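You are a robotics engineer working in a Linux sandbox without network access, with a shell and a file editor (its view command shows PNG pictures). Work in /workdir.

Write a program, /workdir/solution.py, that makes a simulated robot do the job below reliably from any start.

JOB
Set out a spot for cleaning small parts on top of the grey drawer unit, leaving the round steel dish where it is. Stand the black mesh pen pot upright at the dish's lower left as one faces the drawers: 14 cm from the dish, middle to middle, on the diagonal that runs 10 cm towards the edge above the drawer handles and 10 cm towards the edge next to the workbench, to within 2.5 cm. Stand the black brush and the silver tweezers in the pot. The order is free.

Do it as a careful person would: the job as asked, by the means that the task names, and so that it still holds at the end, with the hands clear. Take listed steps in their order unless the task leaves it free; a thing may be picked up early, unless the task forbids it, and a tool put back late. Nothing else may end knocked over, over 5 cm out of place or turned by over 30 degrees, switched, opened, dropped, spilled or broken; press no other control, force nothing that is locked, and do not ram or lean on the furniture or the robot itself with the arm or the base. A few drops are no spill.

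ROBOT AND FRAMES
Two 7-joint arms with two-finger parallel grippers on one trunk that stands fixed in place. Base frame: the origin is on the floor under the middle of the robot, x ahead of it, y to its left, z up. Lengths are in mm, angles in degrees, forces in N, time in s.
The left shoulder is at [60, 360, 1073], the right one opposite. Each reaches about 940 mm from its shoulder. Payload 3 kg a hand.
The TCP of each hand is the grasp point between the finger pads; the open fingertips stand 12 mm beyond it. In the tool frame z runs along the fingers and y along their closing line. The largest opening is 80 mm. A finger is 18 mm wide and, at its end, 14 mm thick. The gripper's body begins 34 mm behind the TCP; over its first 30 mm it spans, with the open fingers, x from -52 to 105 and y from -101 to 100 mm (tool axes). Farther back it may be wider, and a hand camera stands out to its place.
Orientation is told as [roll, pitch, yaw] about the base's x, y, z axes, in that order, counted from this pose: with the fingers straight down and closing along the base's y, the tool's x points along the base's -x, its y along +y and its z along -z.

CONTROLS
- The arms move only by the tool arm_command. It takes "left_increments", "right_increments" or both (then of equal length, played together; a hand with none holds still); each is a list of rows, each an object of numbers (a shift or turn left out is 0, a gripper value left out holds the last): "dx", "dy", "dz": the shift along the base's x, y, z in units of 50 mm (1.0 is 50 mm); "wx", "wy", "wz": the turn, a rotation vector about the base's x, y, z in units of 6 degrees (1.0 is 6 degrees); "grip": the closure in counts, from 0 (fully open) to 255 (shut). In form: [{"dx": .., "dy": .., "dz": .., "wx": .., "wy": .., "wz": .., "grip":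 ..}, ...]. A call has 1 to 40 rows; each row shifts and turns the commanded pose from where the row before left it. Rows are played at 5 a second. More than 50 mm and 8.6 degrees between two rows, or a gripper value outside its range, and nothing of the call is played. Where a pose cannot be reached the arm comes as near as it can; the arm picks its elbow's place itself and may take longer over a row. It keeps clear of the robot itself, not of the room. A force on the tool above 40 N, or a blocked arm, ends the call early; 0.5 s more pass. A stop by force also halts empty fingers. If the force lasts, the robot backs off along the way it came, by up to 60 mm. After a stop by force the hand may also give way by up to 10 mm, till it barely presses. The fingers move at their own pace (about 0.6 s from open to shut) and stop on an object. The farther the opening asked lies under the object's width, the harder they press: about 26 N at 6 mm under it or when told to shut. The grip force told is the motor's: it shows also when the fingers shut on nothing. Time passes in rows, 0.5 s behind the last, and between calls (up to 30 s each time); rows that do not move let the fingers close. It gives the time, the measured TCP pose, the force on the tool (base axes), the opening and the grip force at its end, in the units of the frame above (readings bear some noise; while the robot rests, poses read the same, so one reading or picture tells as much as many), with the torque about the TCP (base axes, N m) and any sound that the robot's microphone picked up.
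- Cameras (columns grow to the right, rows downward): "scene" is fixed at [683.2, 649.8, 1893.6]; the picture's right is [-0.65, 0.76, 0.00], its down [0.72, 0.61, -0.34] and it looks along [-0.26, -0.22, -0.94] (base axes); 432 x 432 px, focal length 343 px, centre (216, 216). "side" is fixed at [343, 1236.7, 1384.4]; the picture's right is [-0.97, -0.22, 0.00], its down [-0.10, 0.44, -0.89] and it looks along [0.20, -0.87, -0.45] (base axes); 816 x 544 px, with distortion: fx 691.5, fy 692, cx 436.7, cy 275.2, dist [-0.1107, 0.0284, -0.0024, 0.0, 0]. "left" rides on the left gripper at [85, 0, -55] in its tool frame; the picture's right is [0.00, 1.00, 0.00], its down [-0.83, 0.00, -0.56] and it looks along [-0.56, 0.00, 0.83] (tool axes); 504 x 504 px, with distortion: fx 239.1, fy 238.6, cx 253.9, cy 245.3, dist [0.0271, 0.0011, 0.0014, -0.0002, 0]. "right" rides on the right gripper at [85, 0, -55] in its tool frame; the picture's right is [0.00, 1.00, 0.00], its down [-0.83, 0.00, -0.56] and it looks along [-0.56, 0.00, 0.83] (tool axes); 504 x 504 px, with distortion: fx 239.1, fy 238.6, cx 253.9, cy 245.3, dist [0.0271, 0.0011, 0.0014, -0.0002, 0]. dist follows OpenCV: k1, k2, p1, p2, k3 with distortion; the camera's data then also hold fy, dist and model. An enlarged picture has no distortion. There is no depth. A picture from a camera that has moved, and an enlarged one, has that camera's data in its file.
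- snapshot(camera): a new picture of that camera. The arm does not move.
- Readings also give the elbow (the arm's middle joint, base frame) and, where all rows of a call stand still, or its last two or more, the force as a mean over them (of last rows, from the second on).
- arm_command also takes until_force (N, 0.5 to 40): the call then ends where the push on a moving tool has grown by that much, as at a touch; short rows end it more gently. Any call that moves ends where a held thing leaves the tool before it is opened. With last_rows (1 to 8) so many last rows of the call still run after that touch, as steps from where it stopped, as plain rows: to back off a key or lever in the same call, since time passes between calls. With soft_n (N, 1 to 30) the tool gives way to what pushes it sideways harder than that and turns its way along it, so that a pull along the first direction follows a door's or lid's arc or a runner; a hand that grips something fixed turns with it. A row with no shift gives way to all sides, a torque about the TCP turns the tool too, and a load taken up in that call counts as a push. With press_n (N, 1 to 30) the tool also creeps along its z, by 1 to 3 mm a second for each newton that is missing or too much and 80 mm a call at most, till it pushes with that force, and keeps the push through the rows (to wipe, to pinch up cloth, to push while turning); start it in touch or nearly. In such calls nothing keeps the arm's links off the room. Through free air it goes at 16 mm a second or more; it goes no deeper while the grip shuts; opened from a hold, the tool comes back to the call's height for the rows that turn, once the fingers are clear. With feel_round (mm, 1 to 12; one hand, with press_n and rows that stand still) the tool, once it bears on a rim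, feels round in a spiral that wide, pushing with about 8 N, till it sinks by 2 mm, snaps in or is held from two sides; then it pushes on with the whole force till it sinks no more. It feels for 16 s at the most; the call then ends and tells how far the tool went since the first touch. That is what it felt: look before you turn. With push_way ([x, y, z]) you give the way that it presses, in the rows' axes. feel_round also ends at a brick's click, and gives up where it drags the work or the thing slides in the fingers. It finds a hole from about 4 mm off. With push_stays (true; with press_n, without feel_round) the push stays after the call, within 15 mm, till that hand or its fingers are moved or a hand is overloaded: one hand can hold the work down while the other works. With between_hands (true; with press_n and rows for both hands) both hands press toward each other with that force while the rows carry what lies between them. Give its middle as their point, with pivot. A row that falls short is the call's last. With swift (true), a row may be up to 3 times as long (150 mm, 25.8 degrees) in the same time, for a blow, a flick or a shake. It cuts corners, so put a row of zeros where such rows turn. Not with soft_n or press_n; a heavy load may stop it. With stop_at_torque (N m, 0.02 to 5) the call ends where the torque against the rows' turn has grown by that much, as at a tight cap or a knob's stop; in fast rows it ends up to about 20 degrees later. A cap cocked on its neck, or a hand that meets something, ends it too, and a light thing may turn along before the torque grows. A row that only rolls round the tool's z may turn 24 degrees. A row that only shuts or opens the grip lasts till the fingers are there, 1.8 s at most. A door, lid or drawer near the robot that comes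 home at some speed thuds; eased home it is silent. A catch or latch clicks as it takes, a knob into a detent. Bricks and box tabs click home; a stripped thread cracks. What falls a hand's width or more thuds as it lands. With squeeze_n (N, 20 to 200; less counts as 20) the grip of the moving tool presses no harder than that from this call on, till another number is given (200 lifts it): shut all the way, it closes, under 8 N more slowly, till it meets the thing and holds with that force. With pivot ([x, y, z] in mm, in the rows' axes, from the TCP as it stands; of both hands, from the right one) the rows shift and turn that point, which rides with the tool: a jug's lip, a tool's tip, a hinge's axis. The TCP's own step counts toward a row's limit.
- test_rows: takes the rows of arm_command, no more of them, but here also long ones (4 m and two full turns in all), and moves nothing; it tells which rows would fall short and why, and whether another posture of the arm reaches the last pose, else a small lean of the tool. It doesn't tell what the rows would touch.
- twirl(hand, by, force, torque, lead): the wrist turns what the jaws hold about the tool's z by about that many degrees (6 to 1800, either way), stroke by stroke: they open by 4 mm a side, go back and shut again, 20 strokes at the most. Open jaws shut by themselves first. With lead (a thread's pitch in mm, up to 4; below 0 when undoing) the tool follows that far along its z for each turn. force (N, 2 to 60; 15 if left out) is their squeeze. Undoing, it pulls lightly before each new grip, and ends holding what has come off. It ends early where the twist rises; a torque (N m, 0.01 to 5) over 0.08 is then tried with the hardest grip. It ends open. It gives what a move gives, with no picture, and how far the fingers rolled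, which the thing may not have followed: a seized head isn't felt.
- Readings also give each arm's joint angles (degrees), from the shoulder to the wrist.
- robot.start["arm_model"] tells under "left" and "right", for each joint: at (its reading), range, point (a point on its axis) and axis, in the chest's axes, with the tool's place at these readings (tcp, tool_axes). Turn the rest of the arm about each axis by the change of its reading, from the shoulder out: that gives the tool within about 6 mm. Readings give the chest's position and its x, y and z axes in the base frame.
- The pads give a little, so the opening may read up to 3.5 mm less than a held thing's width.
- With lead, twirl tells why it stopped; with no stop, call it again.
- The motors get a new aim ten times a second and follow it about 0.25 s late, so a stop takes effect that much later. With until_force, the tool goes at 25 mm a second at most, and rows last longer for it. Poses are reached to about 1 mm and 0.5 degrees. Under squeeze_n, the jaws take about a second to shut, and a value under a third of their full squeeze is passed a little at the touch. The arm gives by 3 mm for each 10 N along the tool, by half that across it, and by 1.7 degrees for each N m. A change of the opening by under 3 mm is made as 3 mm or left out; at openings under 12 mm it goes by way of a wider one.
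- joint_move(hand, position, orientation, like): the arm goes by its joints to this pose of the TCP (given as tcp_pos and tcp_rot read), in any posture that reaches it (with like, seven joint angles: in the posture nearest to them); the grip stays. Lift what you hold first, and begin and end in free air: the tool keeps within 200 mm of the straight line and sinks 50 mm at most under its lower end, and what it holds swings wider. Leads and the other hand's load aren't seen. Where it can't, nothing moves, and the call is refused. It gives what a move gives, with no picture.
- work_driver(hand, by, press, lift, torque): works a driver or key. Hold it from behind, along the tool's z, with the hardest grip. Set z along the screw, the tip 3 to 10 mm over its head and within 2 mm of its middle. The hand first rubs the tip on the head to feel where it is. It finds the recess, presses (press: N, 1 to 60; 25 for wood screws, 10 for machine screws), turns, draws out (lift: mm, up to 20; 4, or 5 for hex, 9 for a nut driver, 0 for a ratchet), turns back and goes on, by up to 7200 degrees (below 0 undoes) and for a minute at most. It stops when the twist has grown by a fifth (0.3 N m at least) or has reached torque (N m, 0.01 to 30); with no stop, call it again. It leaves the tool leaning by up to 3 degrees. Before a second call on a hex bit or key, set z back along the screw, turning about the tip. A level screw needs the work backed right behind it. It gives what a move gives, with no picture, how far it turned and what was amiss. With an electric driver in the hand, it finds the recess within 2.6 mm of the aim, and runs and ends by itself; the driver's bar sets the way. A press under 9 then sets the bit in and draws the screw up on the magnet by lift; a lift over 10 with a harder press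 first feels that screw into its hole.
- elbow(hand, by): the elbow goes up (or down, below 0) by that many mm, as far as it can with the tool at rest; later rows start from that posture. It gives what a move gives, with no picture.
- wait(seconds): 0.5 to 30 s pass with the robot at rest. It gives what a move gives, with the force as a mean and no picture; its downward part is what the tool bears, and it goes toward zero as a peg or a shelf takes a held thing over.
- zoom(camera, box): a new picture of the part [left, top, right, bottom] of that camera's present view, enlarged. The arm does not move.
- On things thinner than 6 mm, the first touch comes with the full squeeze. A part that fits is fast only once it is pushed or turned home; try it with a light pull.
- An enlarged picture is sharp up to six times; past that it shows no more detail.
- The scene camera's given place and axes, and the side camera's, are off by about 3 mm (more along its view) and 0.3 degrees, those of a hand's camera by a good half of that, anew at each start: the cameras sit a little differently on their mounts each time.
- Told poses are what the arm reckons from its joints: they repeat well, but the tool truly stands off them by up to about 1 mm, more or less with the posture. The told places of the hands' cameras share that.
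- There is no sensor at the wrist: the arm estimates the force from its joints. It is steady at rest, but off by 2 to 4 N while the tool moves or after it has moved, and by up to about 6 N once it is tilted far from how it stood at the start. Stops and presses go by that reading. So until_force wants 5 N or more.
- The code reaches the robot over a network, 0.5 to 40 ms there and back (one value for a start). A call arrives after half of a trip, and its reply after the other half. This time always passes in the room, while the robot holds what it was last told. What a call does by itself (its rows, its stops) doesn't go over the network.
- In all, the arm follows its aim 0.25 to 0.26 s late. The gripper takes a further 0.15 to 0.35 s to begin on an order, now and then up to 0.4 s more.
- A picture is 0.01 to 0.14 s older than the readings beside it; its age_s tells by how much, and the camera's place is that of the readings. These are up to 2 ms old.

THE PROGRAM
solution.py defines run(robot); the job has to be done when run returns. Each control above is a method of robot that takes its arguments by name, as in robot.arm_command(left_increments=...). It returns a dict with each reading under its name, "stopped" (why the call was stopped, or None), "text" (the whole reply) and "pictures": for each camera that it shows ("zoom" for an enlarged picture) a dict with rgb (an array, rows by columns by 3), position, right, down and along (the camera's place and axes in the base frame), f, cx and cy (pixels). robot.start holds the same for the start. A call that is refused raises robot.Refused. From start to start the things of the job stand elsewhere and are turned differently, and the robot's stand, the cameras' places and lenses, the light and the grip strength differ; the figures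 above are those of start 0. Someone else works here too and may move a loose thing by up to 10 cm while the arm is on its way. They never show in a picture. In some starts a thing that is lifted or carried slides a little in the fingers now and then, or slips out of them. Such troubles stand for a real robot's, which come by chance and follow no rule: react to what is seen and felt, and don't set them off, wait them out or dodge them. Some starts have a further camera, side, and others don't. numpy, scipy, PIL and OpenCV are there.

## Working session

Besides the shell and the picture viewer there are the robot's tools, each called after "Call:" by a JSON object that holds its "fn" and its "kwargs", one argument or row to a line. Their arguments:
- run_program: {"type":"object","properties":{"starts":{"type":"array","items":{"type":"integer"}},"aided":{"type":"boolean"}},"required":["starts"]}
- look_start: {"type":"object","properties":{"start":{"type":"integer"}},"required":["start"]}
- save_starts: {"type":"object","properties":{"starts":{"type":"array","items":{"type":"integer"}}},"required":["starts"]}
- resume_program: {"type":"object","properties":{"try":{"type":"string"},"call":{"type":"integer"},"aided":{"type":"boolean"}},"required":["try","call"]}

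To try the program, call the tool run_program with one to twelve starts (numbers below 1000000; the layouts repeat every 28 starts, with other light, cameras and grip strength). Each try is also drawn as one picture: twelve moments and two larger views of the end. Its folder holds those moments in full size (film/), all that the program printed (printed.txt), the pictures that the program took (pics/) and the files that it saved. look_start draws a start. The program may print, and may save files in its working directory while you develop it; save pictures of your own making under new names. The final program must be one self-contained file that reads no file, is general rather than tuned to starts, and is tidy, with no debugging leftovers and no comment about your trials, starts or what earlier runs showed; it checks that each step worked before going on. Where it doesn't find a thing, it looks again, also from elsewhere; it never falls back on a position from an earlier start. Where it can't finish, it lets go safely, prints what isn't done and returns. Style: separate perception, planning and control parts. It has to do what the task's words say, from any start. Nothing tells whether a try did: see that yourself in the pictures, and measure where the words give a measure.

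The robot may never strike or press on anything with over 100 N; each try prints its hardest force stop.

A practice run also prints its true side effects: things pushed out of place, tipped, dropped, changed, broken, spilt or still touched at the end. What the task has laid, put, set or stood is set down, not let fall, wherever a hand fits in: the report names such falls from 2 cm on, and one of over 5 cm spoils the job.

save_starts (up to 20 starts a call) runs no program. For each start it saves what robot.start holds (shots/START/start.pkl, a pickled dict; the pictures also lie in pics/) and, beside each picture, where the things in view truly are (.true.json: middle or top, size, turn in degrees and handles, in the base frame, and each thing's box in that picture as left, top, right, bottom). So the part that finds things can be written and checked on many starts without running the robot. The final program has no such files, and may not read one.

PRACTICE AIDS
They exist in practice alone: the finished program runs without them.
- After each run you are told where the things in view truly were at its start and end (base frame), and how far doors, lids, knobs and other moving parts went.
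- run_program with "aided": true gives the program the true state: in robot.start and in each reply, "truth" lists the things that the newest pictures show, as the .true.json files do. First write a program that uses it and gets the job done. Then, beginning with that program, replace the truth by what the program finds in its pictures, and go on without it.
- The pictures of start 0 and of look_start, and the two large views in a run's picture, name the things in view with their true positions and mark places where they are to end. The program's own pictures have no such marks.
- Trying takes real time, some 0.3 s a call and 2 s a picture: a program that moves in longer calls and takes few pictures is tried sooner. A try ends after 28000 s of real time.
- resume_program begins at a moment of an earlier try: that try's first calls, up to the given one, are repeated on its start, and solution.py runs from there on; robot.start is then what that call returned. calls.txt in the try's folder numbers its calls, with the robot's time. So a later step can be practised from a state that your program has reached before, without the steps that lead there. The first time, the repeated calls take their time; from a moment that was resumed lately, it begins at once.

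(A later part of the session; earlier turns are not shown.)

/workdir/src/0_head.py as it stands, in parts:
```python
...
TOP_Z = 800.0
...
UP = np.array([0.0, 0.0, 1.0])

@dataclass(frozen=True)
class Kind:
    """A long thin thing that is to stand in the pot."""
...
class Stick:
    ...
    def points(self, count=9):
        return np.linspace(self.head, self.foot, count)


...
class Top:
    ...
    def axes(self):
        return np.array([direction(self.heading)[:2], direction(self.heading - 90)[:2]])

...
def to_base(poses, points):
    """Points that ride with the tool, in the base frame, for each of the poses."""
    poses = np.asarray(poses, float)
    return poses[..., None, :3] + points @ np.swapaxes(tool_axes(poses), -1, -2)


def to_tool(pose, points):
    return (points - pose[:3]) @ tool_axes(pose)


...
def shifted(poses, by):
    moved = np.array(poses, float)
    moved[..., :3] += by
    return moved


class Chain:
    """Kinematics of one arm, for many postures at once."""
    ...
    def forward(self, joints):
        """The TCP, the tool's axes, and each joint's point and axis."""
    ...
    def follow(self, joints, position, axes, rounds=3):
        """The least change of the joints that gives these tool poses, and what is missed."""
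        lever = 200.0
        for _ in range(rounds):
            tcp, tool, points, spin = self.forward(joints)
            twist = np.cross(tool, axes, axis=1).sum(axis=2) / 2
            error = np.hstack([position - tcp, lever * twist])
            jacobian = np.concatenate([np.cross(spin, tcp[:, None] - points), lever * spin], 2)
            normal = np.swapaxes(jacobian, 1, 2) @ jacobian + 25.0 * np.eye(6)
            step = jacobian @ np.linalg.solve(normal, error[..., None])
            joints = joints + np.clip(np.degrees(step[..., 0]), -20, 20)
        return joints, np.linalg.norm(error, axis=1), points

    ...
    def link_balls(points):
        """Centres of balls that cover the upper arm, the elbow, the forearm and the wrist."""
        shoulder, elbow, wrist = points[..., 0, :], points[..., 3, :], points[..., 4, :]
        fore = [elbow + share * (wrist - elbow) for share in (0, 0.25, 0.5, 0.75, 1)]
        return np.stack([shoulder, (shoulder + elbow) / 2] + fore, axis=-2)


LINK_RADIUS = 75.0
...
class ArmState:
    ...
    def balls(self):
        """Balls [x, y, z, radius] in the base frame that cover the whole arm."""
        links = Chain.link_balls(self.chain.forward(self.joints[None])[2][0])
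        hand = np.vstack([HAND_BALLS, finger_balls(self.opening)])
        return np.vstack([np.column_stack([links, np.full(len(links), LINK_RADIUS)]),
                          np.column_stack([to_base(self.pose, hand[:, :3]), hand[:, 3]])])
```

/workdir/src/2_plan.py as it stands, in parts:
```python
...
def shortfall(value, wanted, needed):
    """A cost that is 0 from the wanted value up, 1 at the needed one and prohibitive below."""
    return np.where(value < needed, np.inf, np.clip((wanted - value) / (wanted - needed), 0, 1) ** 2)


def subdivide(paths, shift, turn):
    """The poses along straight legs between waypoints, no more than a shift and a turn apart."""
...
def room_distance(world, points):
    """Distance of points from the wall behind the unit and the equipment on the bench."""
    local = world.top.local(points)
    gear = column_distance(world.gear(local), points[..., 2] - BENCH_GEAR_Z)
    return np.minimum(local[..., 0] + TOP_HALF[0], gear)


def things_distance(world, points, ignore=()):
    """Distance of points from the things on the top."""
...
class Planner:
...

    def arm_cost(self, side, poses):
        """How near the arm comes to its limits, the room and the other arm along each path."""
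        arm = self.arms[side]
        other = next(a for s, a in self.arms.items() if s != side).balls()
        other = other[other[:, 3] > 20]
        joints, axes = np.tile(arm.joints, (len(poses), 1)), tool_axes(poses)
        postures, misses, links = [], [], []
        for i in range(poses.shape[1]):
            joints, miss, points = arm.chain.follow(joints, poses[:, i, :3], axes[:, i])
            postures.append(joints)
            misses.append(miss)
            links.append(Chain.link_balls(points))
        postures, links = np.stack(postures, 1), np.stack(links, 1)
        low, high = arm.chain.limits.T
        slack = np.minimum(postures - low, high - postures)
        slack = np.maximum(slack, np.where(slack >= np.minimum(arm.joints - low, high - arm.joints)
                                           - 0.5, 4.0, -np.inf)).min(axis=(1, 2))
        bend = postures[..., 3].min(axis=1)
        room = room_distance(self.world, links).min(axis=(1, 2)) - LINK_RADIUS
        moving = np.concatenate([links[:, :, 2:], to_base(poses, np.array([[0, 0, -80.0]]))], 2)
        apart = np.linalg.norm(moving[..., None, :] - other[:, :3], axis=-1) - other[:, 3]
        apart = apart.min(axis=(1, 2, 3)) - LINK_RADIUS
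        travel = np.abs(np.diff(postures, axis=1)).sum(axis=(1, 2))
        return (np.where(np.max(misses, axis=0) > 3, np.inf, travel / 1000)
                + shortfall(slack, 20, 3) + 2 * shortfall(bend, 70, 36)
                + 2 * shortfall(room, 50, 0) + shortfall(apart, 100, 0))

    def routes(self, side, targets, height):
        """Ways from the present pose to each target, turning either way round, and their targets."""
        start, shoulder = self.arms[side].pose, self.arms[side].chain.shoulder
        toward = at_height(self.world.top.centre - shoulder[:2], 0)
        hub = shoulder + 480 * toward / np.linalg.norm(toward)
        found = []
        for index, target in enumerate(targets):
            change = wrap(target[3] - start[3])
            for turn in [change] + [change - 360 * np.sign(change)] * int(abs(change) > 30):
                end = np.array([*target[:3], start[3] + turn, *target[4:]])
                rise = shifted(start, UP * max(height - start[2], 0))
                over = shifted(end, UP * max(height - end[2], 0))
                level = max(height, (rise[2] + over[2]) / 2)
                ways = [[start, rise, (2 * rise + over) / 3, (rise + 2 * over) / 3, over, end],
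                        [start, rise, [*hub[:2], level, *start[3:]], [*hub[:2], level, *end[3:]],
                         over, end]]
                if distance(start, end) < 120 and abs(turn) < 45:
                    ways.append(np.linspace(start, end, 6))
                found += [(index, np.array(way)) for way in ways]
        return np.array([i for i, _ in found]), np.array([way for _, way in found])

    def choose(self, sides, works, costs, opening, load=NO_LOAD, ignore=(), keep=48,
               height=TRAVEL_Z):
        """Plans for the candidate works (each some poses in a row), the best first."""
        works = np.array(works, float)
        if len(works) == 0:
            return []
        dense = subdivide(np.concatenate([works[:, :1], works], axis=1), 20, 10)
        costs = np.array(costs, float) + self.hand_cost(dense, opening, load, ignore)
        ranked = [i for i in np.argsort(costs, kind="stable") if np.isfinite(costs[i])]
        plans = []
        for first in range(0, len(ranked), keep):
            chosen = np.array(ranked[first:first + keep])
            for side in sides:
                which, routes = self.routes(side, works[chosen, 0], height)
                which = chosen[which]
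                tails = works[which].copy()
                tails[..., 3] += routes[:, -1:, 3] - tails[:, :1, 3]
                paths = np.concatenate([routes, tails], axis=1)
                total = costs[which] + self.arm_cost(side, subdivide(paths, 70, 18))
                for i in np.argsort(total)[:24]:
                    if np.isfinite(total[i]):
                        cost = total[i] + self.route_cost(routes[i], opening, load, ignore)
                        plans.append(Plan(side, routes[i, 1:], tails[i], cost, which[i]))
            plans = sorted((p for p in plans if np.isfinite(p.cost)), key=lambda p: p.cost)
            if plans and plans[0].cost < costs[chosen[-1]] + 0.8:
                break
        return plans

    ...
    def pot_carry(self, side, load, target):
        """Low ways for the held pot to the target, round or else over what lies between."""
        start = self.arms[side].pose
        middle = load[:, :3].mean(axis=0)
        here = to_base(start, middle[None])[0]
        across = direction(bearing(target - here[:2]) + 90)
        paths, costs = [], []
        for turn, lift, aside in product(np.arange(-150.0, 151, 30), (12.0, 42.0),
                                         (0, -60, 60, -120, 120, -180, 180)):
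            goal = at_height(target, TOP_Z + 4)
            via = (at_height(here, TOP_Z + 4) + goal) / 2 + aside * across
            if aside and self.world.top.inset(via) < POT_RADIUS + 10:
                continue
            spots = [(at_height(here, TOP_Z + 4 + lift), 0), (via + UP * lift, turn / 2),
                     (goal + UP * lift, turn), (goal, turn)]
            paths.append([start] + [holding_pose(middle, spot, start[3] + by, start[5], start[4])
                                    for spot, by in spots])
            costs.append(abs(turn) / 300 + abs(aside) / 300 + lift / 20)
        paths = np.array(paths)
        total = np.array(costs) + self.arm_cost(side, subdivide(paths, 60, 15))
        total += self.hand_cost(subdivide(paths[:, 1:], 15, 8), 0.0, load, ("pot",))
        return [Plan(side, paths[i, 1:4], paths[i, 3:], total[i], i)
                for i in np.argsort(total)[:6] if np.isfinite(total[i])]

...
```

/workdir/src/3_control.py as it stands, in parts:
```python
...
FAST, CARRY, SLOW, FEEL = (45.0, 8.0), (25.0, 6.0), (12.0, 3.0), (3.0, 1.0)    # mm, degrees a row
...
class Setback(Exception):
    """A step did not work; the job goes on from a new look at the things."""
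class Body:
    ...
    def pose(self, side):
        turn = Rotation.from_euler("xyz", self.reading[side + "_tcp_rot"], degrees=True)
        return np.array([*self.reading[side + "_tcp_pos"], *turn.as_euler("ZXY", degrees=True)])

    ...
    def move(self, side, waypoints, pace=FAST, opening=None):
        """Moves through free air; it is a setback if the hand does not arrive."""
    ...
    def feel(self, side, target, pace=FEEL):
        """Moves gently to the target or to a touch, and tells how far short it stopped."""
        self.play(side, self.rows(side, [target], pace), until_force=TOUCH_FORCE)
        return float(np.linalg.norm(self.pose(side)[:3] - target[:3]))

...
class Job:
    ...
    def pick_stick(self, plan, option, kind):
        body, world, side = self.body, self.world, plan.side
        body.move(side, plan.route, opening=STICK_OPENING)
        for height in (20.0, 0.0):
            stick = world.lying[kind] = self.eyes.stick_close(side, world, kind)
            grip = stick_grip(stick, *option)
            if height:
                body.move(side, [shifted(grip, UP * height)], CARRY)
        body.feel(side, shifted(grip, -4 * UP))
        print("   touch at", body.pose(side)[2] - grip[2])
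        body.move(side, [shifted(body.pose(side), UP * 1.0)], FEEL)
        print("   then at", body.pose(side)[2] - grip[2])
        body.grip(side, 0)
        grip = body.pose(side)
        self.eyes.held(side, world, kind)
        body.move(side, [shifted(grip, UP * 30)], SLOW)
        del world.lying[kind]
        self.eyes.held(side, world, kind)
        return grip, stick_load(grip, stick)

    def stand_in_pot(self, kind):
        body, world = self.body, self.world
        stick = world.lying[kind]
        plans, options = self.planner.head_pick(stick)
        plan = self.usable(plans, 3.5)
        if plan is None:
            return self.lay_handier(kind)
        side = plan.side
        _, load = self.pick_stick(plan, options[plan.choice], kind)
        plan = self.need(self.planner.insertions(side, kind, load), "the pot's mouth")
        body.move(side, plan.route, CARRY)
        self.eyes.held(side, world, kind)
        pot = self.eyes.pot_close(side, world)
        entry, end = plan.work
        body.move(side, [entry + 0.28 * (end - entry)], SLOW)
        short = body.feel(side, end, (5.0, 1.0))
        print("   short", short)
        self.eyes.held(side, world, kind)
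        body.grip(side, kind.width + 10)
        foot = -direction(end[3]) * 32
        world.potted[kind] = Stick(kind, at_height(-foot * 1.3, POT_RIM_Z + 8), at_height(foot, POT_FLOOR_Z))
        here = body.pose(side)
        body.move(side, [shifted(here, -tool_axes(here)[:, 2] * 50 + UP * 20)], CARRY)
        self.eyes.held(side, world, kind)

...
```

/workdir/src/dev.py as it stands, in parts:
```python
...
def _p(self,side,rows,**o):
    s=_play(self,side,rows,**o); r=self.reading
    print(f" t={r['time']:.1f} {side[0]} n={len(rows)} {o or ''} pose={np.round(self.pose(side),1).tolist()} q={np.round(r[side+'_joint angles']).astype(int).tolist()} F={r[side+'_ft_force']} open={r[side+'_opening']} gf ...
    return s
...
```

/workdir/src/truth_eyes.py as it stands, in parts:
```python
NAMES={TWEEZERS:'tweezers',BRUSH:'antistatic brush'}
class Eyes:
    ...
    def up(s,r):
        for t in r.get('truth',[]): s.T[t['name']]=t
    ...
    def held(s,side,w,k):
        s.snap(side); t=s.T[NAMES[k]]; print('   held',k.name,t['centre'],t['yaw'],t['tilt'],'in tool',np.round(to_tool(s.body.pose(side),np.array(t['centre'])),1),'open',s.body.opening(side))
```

```bash
cd /workdir; ls runs/003_start1; sed -e 's/STOP stopped in row \([0-9]*\) ([a-z ]*): the force on the tool changed.*/TOUCH row \1/' -e "s/{'until_force': 7.0}/UF/" runs/003_start1/printed.txt | cut -c1-230 | sed -n 4,62p
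```

```text
calls.txt
film
film.png
pics
printed.txt
recs.pkl
solution.py
 t=6.6 r n=7  pose=[330.8, -379.7, 1180.1, -0.0, 0.0, 0.0] q=[2, -54, -4, 147, -3, 87, 0] F=[-0.9, 2.3, -0.7] open=35.8 gf=0.2  
survey {'pen pot': ([540.0, 28.0, 849.0], 24.0, 0), 'antistatic brush': ([878.0, 19.0, 809.0], 154.0, 0), 'tweezers': ([501.0, -192.0, 803.0], -45.0, 0), 'steel parts dish': ([684.0, -86.0, 815.0], 135.0, 0)}
 plans 12 [('l', 0.25), ('l', 0.26), ('l', 0.27), ('l', 0.27)] -> [0] cpu 0.8
 t=10.7 l n=14  pose=[559.5, 60.3, 984.1, -30.1, -0.2, -0.1] q=[17, 12, 14, 117, -3, 51, 3] F=[0.6, -0.2, 0.8] open=29.4 gf=0.0  
 t=11.9 l n=3  pose=[558.5, 61.8, 924.3, -30.1, 0.2, -0.3] q=[18, 17, 13, 120, -6, 43, 5] F=[0.3, -1.1, 1.2] open=29.4 gf=0.1  
 t=14.8 l n=12 UF pose=[558.6, 60.3, 889.0, -30.1, -0.1, 0.4] q=[18, 21, 13, 120, -7, 40, 6] F=[0.4, -0.2, 0.8] open=29.4 gf=0.0  
 t=16.1 l n=1  pose=[558.6, 60.3, 889.0, -30.1, -0.1, 0.4] q=[18, 21, 13, 120, -7, 40, 6] F=[0.9, -0.2, 0.8] open=4.5 gf=44.4  
 plans 6 [('l', 0.68), ('l', 0.78), ('l', 0.82), ('l', 0.89)] -> [0] cpu 0.9
 t=17.0 l n=1  pose=[558.6, 60.6, 900.7, -30.1, 0.0, 0.4] q=[18, 20, 13, 120, -6, 42, 5] F=[0.8, 0.1, -1.3] open=4.5 gf=45.1  
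 t=18.7 l n=6  pose=[702.8, 88.1, 901.5, -30.1, 0.0, 0.4] q=[15, 37, 10, 90, -8, 53, -3] F=[0.5, -0.4, -1.2] open=4.5 gf=44.6  
 t=20.8 l n=6 UF pose=[703.5, 87.0, 888.9, -30.1, -0.3, 0.4] q=[15, 39, 10, 90, -8, 52, -3] F=[0.3, -0.3, 0.3] open=4.5 gf=44.7 TOUCH row 6
 t=21.9 l n=1  pose=[703.5, 87.0, 888.9, -30.1, -0.3, 0.4] q=[15, 39, 10, 90, -8, 52, -3] F=[0.0, -0.4, 0.3] open=24.6 gf=0.1  
 t=23.0 l n=3  pose=[702.8, 87.6, 958.9, -30.1, -0.3, 0.4] q=[14, 33, 11, 88, -6, 60, -4] F=[-0.1, 0.0, 0.4] open=24.6 gf=0.1  
 plans 4 [('l', 0.22), ('l', 0.32), ('l', 0.7), ('l', 0.8)] -> [0] cpu 0.9
 t=26.6 l n=14  pose=[329.5, 379.8, 1180.2, 0.2, 0.0, -0.3] q=[-1, -54, -2, 147, -2, 86, -2] F=[1.1, 0.0, -0.4] open=36.5 gf=0.0  
survey {'pen pot': ([684.0, 54.0, 849.0], 23.0, 0), 'antistatic brush': ([878.0, 19.0, 809.0], 154.0, 0), 'tweezers': ([501.0, -192.0, 803.0], -45.0, 0), 'steel parts dish': ([684.0, -86.0, 815.0], 135.0, 0)}
 plans 16 [('r', 0.35), ('r', 0.54), ('r', 0.59), ('r', 0.6)] -> [0] cpu 1.0
 t=31.6 r n=22  pose=[471.0, -161.4, 890.2, 135.2, 0.2, 35.3] q=[28, 4, 6, 145, -62, 40, -50] F=[-0.4, -1.4, 1.9] open=35.8 gf=0.0  
 t=33.5 r n=3  pose=[469.9, -162.7, 836.4, 134.7, 0.1, 34.7] q=[28, 13, 4, 143, -70, 37, -41] F=[1.6, 0.7, 0.7] open=35.8 gf=0.1  
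 t=36.1 r n=9 UF pose=[470.9, -161.7, 815.2, 135.0, -0.2, 34.8] q=[28, 17, 4, 142, -73, 36, -37] F=[0.3, -0.7, 2.7] open=35.8 gf=0.0 TOUCH row 9
   touch at -0.792012458627255
 t=36.8 r n=1  pose=[470.9, -162.0, 816.2, 135.1, -0.2, 34.8] q=[28, 17, 4, 142, -73, 36, -37] F=[0.6, -0.3, 1.6] open=35.8 gf=0.1  
   then at 0.207987541372745
 t=38.1 r n=1  pose=[470.9, -162.0, 816.2, 135.1, -0.2, 34.8] q=[28, 17, 4, 142, -73, 36, -37] F=[0.5, -0.3, 1.7] open=2.6 gf=45.1  
   held tweezers [505.0, -197.0, 803.0] -45.0 0 in tool [32.6  0.8 38.7] open 2.6
 t=39.2 r n=3  pose=[470.9, -161.9, 845.5, 135.1, -0.2, 34.7] q=[27, 12, 5, 144, -69, 38, -42] F=[1.2, -0.3, 0.3] open=2.6 gf=44.8  
   held tweezers [506.0, -196.0, 833.0] -45.0 0 in tool [33.1 -0.6 38.1] open 2.6
 plans 24 [('r', 0.4), ('r', 0.4), ('r', 0.42), ('r', 0.44)] -> [0] cpu 1.3
 t=44.5 r n=22  pose=[683.7, 101.9, 1048.1, 90.0, 0.0, -37.1] q=[20, 34, 14, 82, 31, 49, -77] F=[-0.9, 2.9, -0.5] open=2.6 gf=45.3  
   held tweezers [684.0, 99.0, 998.0] -90.0 72 in tool [32.5 -0.3 38.2] open 2.6
 t=45.9 r n=4  pose=[683.9, 89.6, 1008.7, 90.0, 0.0, -37.0] q=[21, 35, 13, 85, 34, 46, -81] F=[-0.2, 2.5, -0.6] open=2.6 gf=45.3  
 t=50.6 r n=21 UF pose=[684.4, 58.4, 913.0, 90.1, 0.0, -37.0] q=[17, 41, 16, 90, 38, 38, -91] F=[-1.5, 2.5, 0.2] open=2.6 gf=44.7  
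   short 1.7105426682975693
   held tweezers [685.0, 55.0, 863.0] -90.0 72 in tool [32.8 -0.6 37.9] open 2.6
 t=51.6 r n=1  pose=[684.3, 58.6, 912.9, 90.1, 0.0, -37.0] q=[17, 41, 16, 90, 38, 38, -91] F=[-1.4, 2.4, 0.3] open=19.5 gf=0.1  
 t=52.7 r n=3  pose=[684.3, 28.3, 972.8, 90.0, 0.0, -37.0] q=[14, 33, 16, 94, 37, 43, -90] F=[0.6, 2.7, -1.4] open=19.5 gf=0.0  
   held tweezers [686.0, 56.0, 855.0] -94.0 55 in tool [ 48.8  -1.7 110.7] open 19.5
 plans 4 [('r', 0.36), ('r', 0.58), ('r', 0.84), ('r', 1.06)] -> [0] cpu 1.3
 t=56.5 r n=16  pose=[330.1, -379.7, 1178.9, -0.1, 0.4, -0.5] q=[-10, -54, 3, 147, 3, 86, -8] F=[-0.5, 0.2, -1.1] open=35.5 gf=0.1  
survey {'pen pot': ([684.0, 55.0, 849.0], 23.0, 0), 'antistatic brush': ([878.0, 19.0, 809.0], 154.0, 0), 'tweezers': ([686.0, 56.0, 855.0], -94.0, 55), 'steel parts dish': ([684.0, -86.0, 815.0], 135.0, 0)}
 plans 6 [('l', 0.87), ('l', 1.09), ('l', 1.18), ('l', 1.35)] -> [0] cpu 1.4
 t=63.5 l n=31  pose=[834.3, 39.2, 891.0, 154.1, -0.2, 30.0] q=[11, 55, 16, 73, -20, 24, -173] F=[-0.1, 0.3, 1.6] open=36.5 gf=0.1  
 t=64.8 l n=3  pose=[836.2, 39.9, 835.0, 154.1, -0.2, 29.9] q=[12, 62, 15, 70, -22, 21, -173] F=[-0.3, 1.3, 0.4] open=36.5 gf=0.2  
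 t=66.9 l n=8 UF pose=[836.7, 39.4, 817.6, 153.6, 0.3, 30.3] q=[11, 64, 15, 68, -22, 20, -173] F=[-0.4, 0.6, 1.1] open=36.5 gf=0.2  
   touch at 1.7076951545867587
 t=67.6 l n=1  pose=[836.7, 39.3, 817.5, 153.6, 0.3, 30.3] q=[11, 64, 15, 68, -22, 20, -173] F=[0.4, 0.2, 0.4] open=36.5 gf=0.1  
   then at 1.607695154586736
 t=68.8 l n=1  pose=[836.0, 38.9, 818.8, 153.6, 0.3, 30.7] q=[11, 64, 15, 69, -22, 19, -173] F=[-0.4, 0.4, 0.7] open=11.5 gf=45.0  
   held brush [878.0, 18.0, 810.0] 155.0 0 in tool [35.8 -0.  31.5] open 11.5
 t=69.9 l n=3  pose=[835.1, 39.8, 843.4, 153.6, 0.3, 30.2] q=[10, 60, 16, 71, -22, 21, -173] F=[0.9, 0.6, 0.0] open=11.5 gf=45.2  
   held brush [877.0, 19.0, 834.0] 155.0 0 in tool [35.7 -0.1 31.7] open 11.5
 plans 48 [('l', 3.72), ('l', 3.72), ('l', 3.74), ('l', 3.77)] -> [0] cpu 1.9
 t=72.2 l n=52  pose=[835.4, 40.1, 1006.0, 153.8, 0.3, 29.8] q=[8, 46, 20, 72, -18, 35, -176] F=[0.5, 0.0, 0.3] open=0.0 gf=34.7 STOP stopped in row 7 (left hand): the held thing left the tool; the commanded pose is now the measur
Setback: the left hand did not arrive (stopped in row 7 (left hand): the held thing left the tool; the commanded pose is now the measured one)
 t=73.4 l n=1  pose=[835.3, 39.9, 1006.3, 153.8, 0.3, 29.9] q=[8, 46, 20, 72, -18, 35, -176] F=[0.3, 0.3, 0.4] open=25.0 gf=0.1  
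 plans 4 [('l', 0.49), ('l', 0.86), ('l', 0.97), ('l', 1.33)] -> [0] cpu 1.9
 t=79.5 l n=28  pose=[330.0, 380.5, 1179.9, 0.4, 0.0, -0.1] q=[0, -54, -3, 147, -2, 87, -1] F=[1.2, 0.4, 0.1] open=35.8 gf=0.0  
survey {'pen pot': ([684.0, 54.0, 849.0], 22.0, 0), 'antistatic brush': ([887.0, 16.0, 809.0], 153.0, 0), 'tweezers': ([686.0, 56.0, 855.0], -95.0, 55), 'steel parts dish': ([684.0, -86.0, 815.0], 135.0, 0)}
 plans 6 [('l', 0.85), ('l', 0.86), ('l', 1.24), ('l', 1.26)] -> [0] cpu 2.0
```

View /workdir/runs/003_start8/film.png

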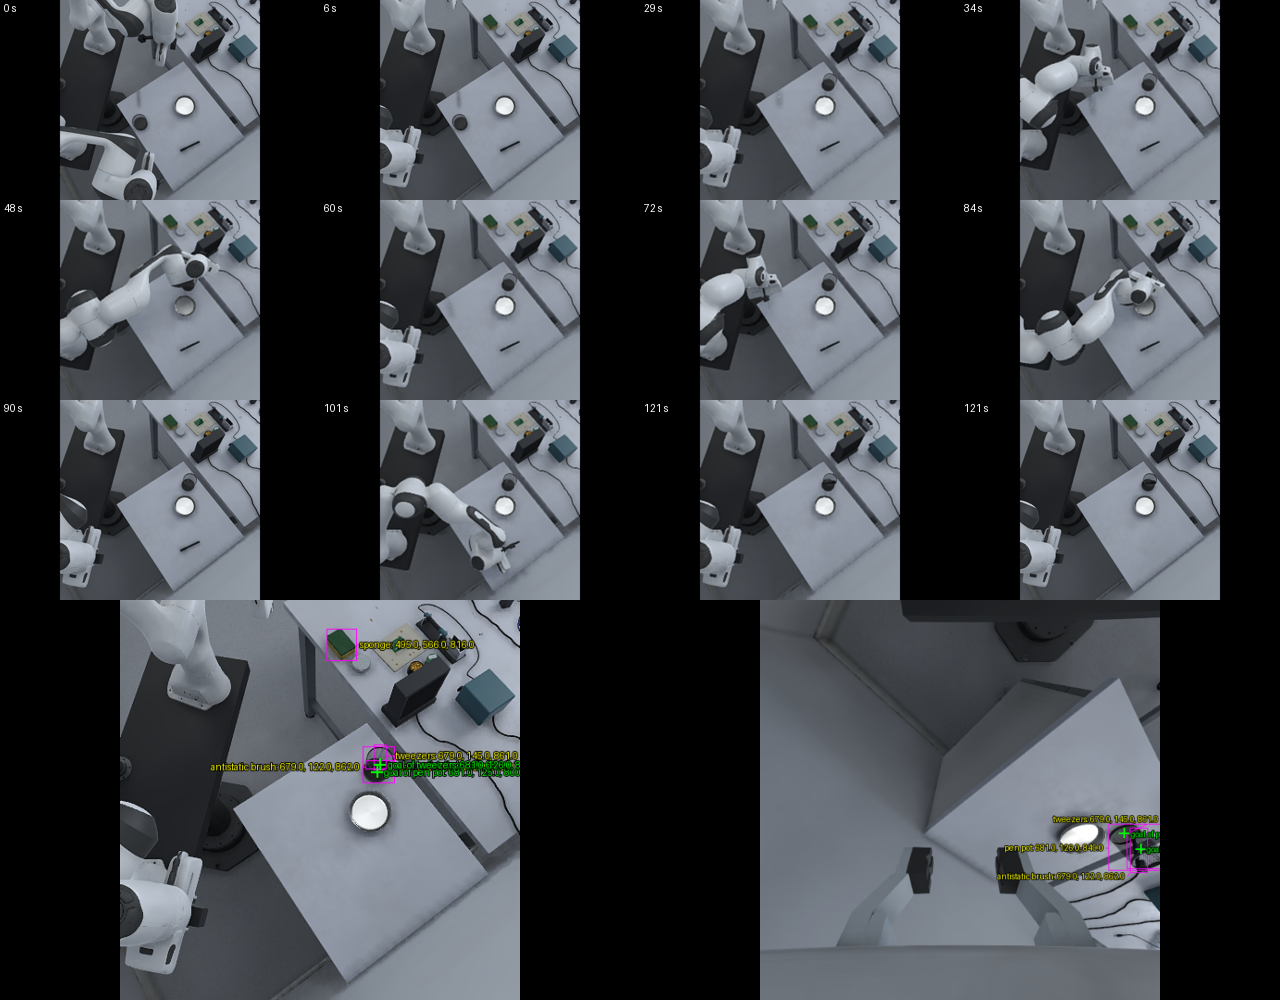

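```bash
cd /workdir; sed -e 's/STOP stopped in row \([0-9]*\) ([a-z ]*): the force on the tool changed.*/TOUCH row \1/' -e "s/{'until_force': 7.0}/UF/" -e 's/; the commanded.*//' -e 's/ gf=[0-9.]*//' runs/003_start1/printed.txt | cut -c1-200 | sed -n 63,100p; grep -n -i "sound\|thud" runs/003_start1/printed.txt | head -3 | cut -c1-400
```

```text
 t=86.5 l n=31  pose=[845.8, 37.1, 890.7, 152.5, -0.3, 35.2] q=[8, 58, 19, 72, -27, 18, -172] F=[0.7, 0.2, 0.7] open=35.8  
 t=87.8 l n=3  pose=[844.9, 37.7, 835.7, 153.1, 0.2, 35.0] q=[10, 64, 16, 69, -25, 15, -172] F=[1.1, 0.4, 1.2] open=35.8  
 t=89.5 l n=8 UF pose=[849.5, 35.9, 837.6, 153.2, 0.1, 35.9] q=[10, 64, 16, 68, -25, 15, -172] F=[0.2, 0.2, 0.9] open=35.8 STOP stopped in row 6 (left hand): the arm was blocked (forearm on something 
   touch at 21.607987541372722
 t=90.2 l n=1  pose=[849.7, 35.9, 837.2, 153.2, 0.1, 35.8] q=[10, 64, 16, 67, -25, 15, -172] F=[-1.1, 0.3, 1.0] open=35.8  
   then at 21.207987541372745
 t=91.3 l n=1  pose=[849.1, 36.0, 837.6, 153.2, 0.1, 35.9] q=[10, 64, 16, 68, -25, 15, -172] F=[-0.4, -0.9, 1.0] open=0.0  
   held brush [887.0, 16.0, 809.0] 153.0 0 in tool [17.9  0.8 48.3] open 0.0
 t=92.5 l n=3  pose=[849.2, 37.1, 866.1, 153.2, 0.1, 35.8] q=[9, 61, 17, 70, -25, 16, -172] F=[0.0, -0.5, 0.6] open=0.0  
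   held brush [887.0, 16.0, 809.0] 153.0 0 in tool [ 1.7  1.7 71.6] open 0.0
 plans 24 [('l', 2.41), ('l', 2.51), ('l', 2.58), ('l', 3.77)] -> [0] cpu 2.2
 t=98.7 l n=27  pose=[660.6, 30.2, 1058.9, -104.9, 0.2, -36.2] q=[4, 24, 20, 94, 32, 62, -98] F=[0.9, -0.9, 0.6] open=0.0  
   held brush [887.0, 16.0, 809.0] 153.0 0 in tool [184.1 221.4 176.1] open 0.0
 t=100.0 l n=4  pose=[663.9, 42.4, 1019.7, -105.2, -0.2, -35.9] q=[4, 26, 19, 96, 32, 60, -101] F=[0.8, -1.1, 2.0] open=0.0  
 t=104.8 l n=21 UF pose=[672.1, 74.2, 920.5, -105.2, 0.2, -36.2] q=[1, 34, 19, 99, 33, 52, -109] F=[1.3, -0.5, 1.6] open=0.0  
   short 1.2832776049368475
   held brush [887.0, 16.0, 809.0] 153.0 0 in tool [ 66.3 222.3  90.4] open 0.0
 t=105.9 l n=1  pose=[672.3, 74.1, 920.5, -104.8, 0.2, -36.2] q=[1, 34, 19, 99, 33, 52, -109] F=[1.1, -0.4, 1.6] open=23.0  
 t=107.0 l n=3  pose=[680.1, 102.8, 980.5, -104.7, 0.2, -36.2] q=[-2, 29, 19, 98, 32, 59, -108] F=[2.1, -0.9, -0.2] open=23.0  
   held brush [887.0, 16.0, 809.0] 153.0 0 in tool [ 76.2 221.7 157.5] open 23.0
 plans 4 [('l', 0.34), ('l', 0.58), ('l', 0.82), ('l', 1.05)] -> [0] cpu 2.3
 t=111.0 l n=16  pose=[330.0, 380.0, 1179.1, -0.1, -0.3, -0.2] q=[-25, -56, 13, 147, 11, 88, -18] F=[0.5, -1.0, 0.3] open=35.8  
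survey {'pen pot': ([688.0, 53.0, 849.0], 22.0, 0), 'antistatic brush': ([887.0, 16.0, 809.0], 153.0, 0), 'tweezers': ([690.0, 54.0, 855.0], -95.0, 55), 'steel parts dish': ([684.0, -86.0, 815.0], 135
 plans 6 [('l', 0.92), ('l', 1.17), ('l', 1.33), ('l', 1.36)] -> [0] cpu 2.4
 t=117.9 l n=31  pose=[845.7, 37.0, 890.2, 152.8, 0.1, 30.1] q=[-1, 63, 35, 66, -44, 31, -165] F=[0.0, 0.6, 0.4] open=35.8  
 t=119.1 l n=3  pose=[845.2, 37.1, 836.7, 152.9, 0.1, 30.1] q=[1, 68, 33, 64, -46, 28, -164] F=[-0.1, 0.3, 1.8] open=35.8  
 t=121.6 l n=9 UF pose=[849.6, 35.6, 826.3, 153.1, 0.2, 31.1] q=[2, 71, 32, 61, -46, 27, -164] F=[-0.5, 1.0, 0.8] open=35.8 STOP stopped in row 9 (left hand): the arm was blocked (forearm on something
   touch at 10.40769515458669
 t=122.3 l n=1  pose=[849.1, 36.0, 826.3, 153.1, 0.2, 31.1] q=[2, 70, 32, 62, -46, 27, -164] F=[-0.7, 0.2, 0.9] open=35.8  
   then at 10.40769515458669
 t=123.4 l n=1  pose=[849.3, 35.7, 826.6, 153.1, 0.2, 31.2] q=[2, 70, 32, 61, -46, 26, -164] F=[-1.0, 0.4, 1.1] open=9.9  
   held brush [887.0, 16.0, 810.0] 153.0 1 in tool [27.8  0.5 36.2] open 9.9
 t=124.5 l n=3  pose=[849.2, 36.6, 855.2, 153.1, 0.2, 31.0] q=[1, 67, 33, 64, -45, 28, -164] F=[0.9, 0.3, 0.7] open=9.9  
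   held brush [886.0, 17.0, 836.0] 153.0 2 in tool [25.8  0.8 37.9] open 9.9
 plans 3 [('l', 3.96), ('l', 4.05), ('l', 4.83)] -> [0] cpu 2.6
 t=127.9 l n=28  pose=[799.6, 31.6, 1022.3, -179.9, 0.3, 12.0] q=[8, 53, 33, 54, -33, 69, -143] F=[1.1, 0.3, 0.4] open=0.0 STOP stopped in row 13 (left hand): the held thing left the tool
Setback: the left hand did not arrive (stopped in row 13 (left hand): the held thing left the tool
 t=129.0 l n=1  pose=[799.6, 31.7, 1021.9, -179.9, 0.3, 11.9] q=[8, 53, 33, 54, -33, 69, -143] F=[0.8, 0.2, 1.2] open=25.0  
```

```bash
cd /workdir; python3 - <<'E'
import re
h=open('src/0_head.py').read()
a=h.index("        return joints, np.linalg.norm(error, axis=1), points")
b=h.index("@dataclass\nclass ArmState")
h=h[:a]+'''        return joints, np.linalg.norm(error, axis=1), self.link_centres(points, spin)

    @staticmethod
    def link_centres(points, axes):
        """Centres of the balls (LINK_RADII) that cover the arm from the wrist to the shoulder."""
        shoulder, elbow, wrist = points[:, 0], points[:, 3], points[:, 4]
        back = axes[:, 4] * np.sign(((elbow - wrist) * axes[:, 4]).sum(axis=1, keepdims=True))
        forearm = [wrist + along * back + aside * axes[:, 5] for along, aside in
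                   ((0, 0), (0, 80), (70, 80), (140, 65), (210, 25), (290, 0), (370, 0))]
        upper = [elbow + 55 * axes[:, 3], elbow - 55 * axes[:, 3], (2 * elbow + shoulder) / 3,
                 (elbow + 2 * shoulder) / 3, shoulder, shoulder - 150 * UP, shoulder - 280 * UP]
        return np.stack(forearm + upper, axis=1)


LINK_RADII = np.array([58, 55, 48, 48, 58, 62, 65, 68, 68, 80, 80, 110, 80, 100], float)
MOVING_LINKS = 9            # the balls of the forearm and the elbow come first


'''+h[b:]
h=h.replace('''        links = Chain.link_balls(self.chain.forward(self.joints[None])[2][0])
''','''        links = Chain.link_centres(*self.chain.forward(self.joints[None])[2:])[0]
''').replace("np.column_stack([links, np.full(len(links), LINK_RADIUS)])","np.column_stack([links, LINK_RADII])")
open('src/0_head.py','w').write(h)
p=open('src/2_plan.py').read()
p=p.replace('''            joints, miss, points = arm.chain.follow(joints, poses[:, i, :3], axes[:, i])''','''            joints, miss, centres = arm.chain.follow(joints, poses[:, i, :3], axes[:, i])''')
p=p.replace("links.append(Chain.link_balls(points))","links.append(centres[:, :MOVING_LINKS])")
a=p.index("        room = room_distance(self.world, links)")
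b=p.index("    def routes(")
p=p[:a]+'''        radii = LINK_RADII[:MOVING_LINKS]
        room = np.minimum.reduce([room_distance(self.world, links), links[..., 2] - TOP_Z,
                                  things_distance(self.world, links, ignore)])
        room = (room - radii).min(axis=(1, 2))
        moving = np.concatenate([links, to_base(poses, np.array([[0, 0, -80.0]]))], axis=2)
        apart = np.linalg.norm(moving[..., None, :] - other[:, :3], axis=-1) - other[:, 3]
        apart = (apart.min(axis=3) - np.append(radii, 110)).min(axis=(1, 2))
        travel = np.abs(np.diff(postures, axis=1)).sum(axis=(1, 2))
        return (np.where(np.max(misses, axis=0) > 3, np.inf, travel / 1000)
                + shortfall(slack, 20, 3) + 2 * shortfall(bend, 70, 36)
                + 2 * shortfall(room, 55, 15) + shortfall(apart, 100, 0))

'''+p[b:]
p=p.replace("def arm_cost(self, side, poses):","def arm_cost(self, side, poses, ignore=()):")
p=p.replace("self.arm_cost(side, subdivide(paths, 70, 18))","self.arm_cost(side, subdivide(paths, 70, 18), ignore)")
p=p.replace("self.arm_cost(side, subdivide(paths, 60, 15))",'self.arm_cost(side, subdivide(paths, 60, 15), ("pot",))')
open('src/2_plan.py','w').write(p)
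d=open('src/dev.py').read()
d='''_LOG=open('log.txt','w')
_print=print
def print(*a):
    _print(*a,file=_LOG,flush=True)
    if str(a[0])[:1] not in ' s': _print(*a)
'''+d.replace("('STOP '+s) if s else ''","('STOP '+s.split(';')[0].replace('the force on the tool changed by as much as was asked','TOUCH')) if s else ''").replace("{o or ''}","{'UF' if o else ''}").replace(" gf={r[side+'_grip_force']}","")
open('src/dev.py','w').write(d)
c=open('src/3_control.py').read()
c=c.replace('''        body.feel(side, shifted(grip, -4 * UP))
''','''        if body.feel(side, shifted(grip, -4 * UP)) > 8:
            raise Setback("blocked")
''')
c=c.replace('''        body.move(side, plan.route, CARRY)
        self.eyes.held(side, world, kind)
''','''        for w in plan.route:
            body.move(side, [w], CARRY) if abs(w[3]-plan.route[0][3])<1 else body.move(side,[body.pose(side)*0+prev,w],CARRY)
            prev=w
            self.eyes.peek(side, world, kind)
        self.eyes.held(side, world, kind)
''')
open('src/3_control_dbg.py','w').write(c)
t=open('src/truth_eyes.py').read()
t+='''    def peek(s,side,w,k):
        s.up(s.body.reading); t=s.T[NAMES[k]]; p=s.body.pose(side); print('   peek',t['centre'],t['yaw'],t['tilt'],'in tool',np.round(to_tool(p,np.array(t['centre'])),1))
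'''
open('src/truth_eyes.py','w').write(t)
E
cat src/0_head.py src/2_plan.py src/3_control_dbg.py src/truth_eyes.py src/dev.py > solution.py; python3 fake.py $(seq 0 19) | cut -c1-150
```

```text
0: park 0.0 park 0.2 | pot l 0.8 carry 1.1 | tweezers (none) relay l 0.7 [60.0, 15.0, 0.0, 0.0] lay 0.4 | brush l 2.1 p25 ins 1.1 [1.3s]
1: park 0.1 park 0.1 | pot l 0.2 carry 0.7 | tweezers r 0.3 p35 ins 0.4 | brush (none) relay l 2.9 [14.0, 15.0, 0.0, 0.0] lay 2.4 [1.7s]
2: park 0.2 park 0.0 | pot r 0.2 carry 1.0 | tweezers r 0.3 p35 ins 0.4 | brush r 1.6 p25 ins 2.1 [1.0s]
3: park 0.1 park 0.1 | pot r 0.2 carry 0.7 | tweezers r 0.2 p35 ins 0.4 | brush (none) relay l 0.3 [63.0, 0.0, 0.0, 1.0] lay 0.2 [1.1s]
4: park 0.2 park 0.1 | pot r 0.2 carry 0.7 | tweezers (none) relay l 0.3 [60.0, 0.0, 0.0, 0.0] lay 0.4 | brush (none) relay l 0.6 [63.0, 15.0, 0.0, 0.
5: park 0.1 park 0.1 | pot r 0.2 carry 0.7 | tweezers l 2.1 p35 ins 1.1 | brush r 0.7 p35 ins 2.1 [1.1s]
6: park 0.2 park 0.1 | pot r 0.3 carry 0.7 | tweezers r 0.4 p35 ins 0.4 | brush (none) relay r 4.1 [88.0, 15.0, -12.0, 1.0] lay 1.0 [1.2s]
7: park 0.2 park 0.1 | pot r 0.2 carry 0.7 | tweezers (none) relay r 0.4 [60.0, 15.0, 0.0, 1.0] lay 0.6 | brush (none) relay l 0.3 [63.0, 0.0, 0.0, 0.
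8: park 0.1 park 0.1 | pot l 0.3 carry 1.0 | tweezers r 0.3 p35 ins 0.3 | brush r 0.9 p40 ins 2.3 [1.0s]
9: park 0.2 park 0.0 | pot r 0.2 carry 1.0 | tweezers r 0.2 p35 ins 0.3 | brush (none) relay r 2.0 [112.0, 0.0, 12.0, 0.0] lay 1.7 [1.3s]
10: park 0.1 park 0.1 | pot r 0.2 carry 0.7 | tweezers l 1.7 p25 ins 0.4 | brush (none) relay l 0.3 [63.0, 0.0, 0.0, 1.0] lay 0.3 [1.2s]
11: park 0.1 park 0.2 | pot l 2.0 carry 1.1 | tweezers l 0.3 p35 ins 0.8 | brush l 0.4 p35 ins 1.9 [1.0s]
12: park 0.2 park 0.1 | pot r 0.3 carry 1.0 | tweezers r 0.3 p35 ins 0.3 | brush (none) relay r 1.0 [88.0, 30.0, 0.0, 1.0] lay 0.8 [1.2s]
13: park 0.1 park 0.1 | pot l 0.9 carry 0.7 | tweezers l 0.3 p35 ins 0.6 | brush (none) relay l 1.3 [112.0, -15.0, 0.0, 1.0] lay 0.4 [1.3s]
14: park 0.2 park 0.1 | pot r 0.3 carry 1.5 | tweezers l 0.3 p35 ins 0.3 | brush r 2.3 p30 ins 1.9 [1.0s]
15: park 0.2 park 0.1 | pot l 0.3 carry 0.9 | tweezers r 0.4 p35 ins 0.6 | brush (4.4) relay l 3.1 [14.0, 30.0, -12.0, 0.0] lay NONE [1.2s]
16: park 0.1 park 0.1 | pot r 0.3 carry 0.7 | tweezers r 0.4 p35 ins 0.5 | brush (none) relay r 0.4 [63.0, 0.0, 0.0, 1.0] lay 1.9 [1.2s]
17: park 0.1 park 0.1 | pot l 0.3 carry 0.7 | tweezers l 0.4 p35 ins 0.3 | brush (none) relay r 0.9 [14.0, 0.0, 0.0, 1.0] lay 0.6 [1.0s]
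18: park 0.1 park 0.1 | pot r 0.4 carry 0.8 | tweezers l 0.4 p35 ins 0.3 | brush l 1.0 p40 ins 2.7 [0.8s]
19: park 0.2 park 0.1 | pot l 0.3 carry 1.5 | tweezers r 0.4 p35 ins 0.4 | brush (none) relay r 2.2 [63.0, 15.0, -12.0, 1.0] lay 0.9 [1.4s]
```

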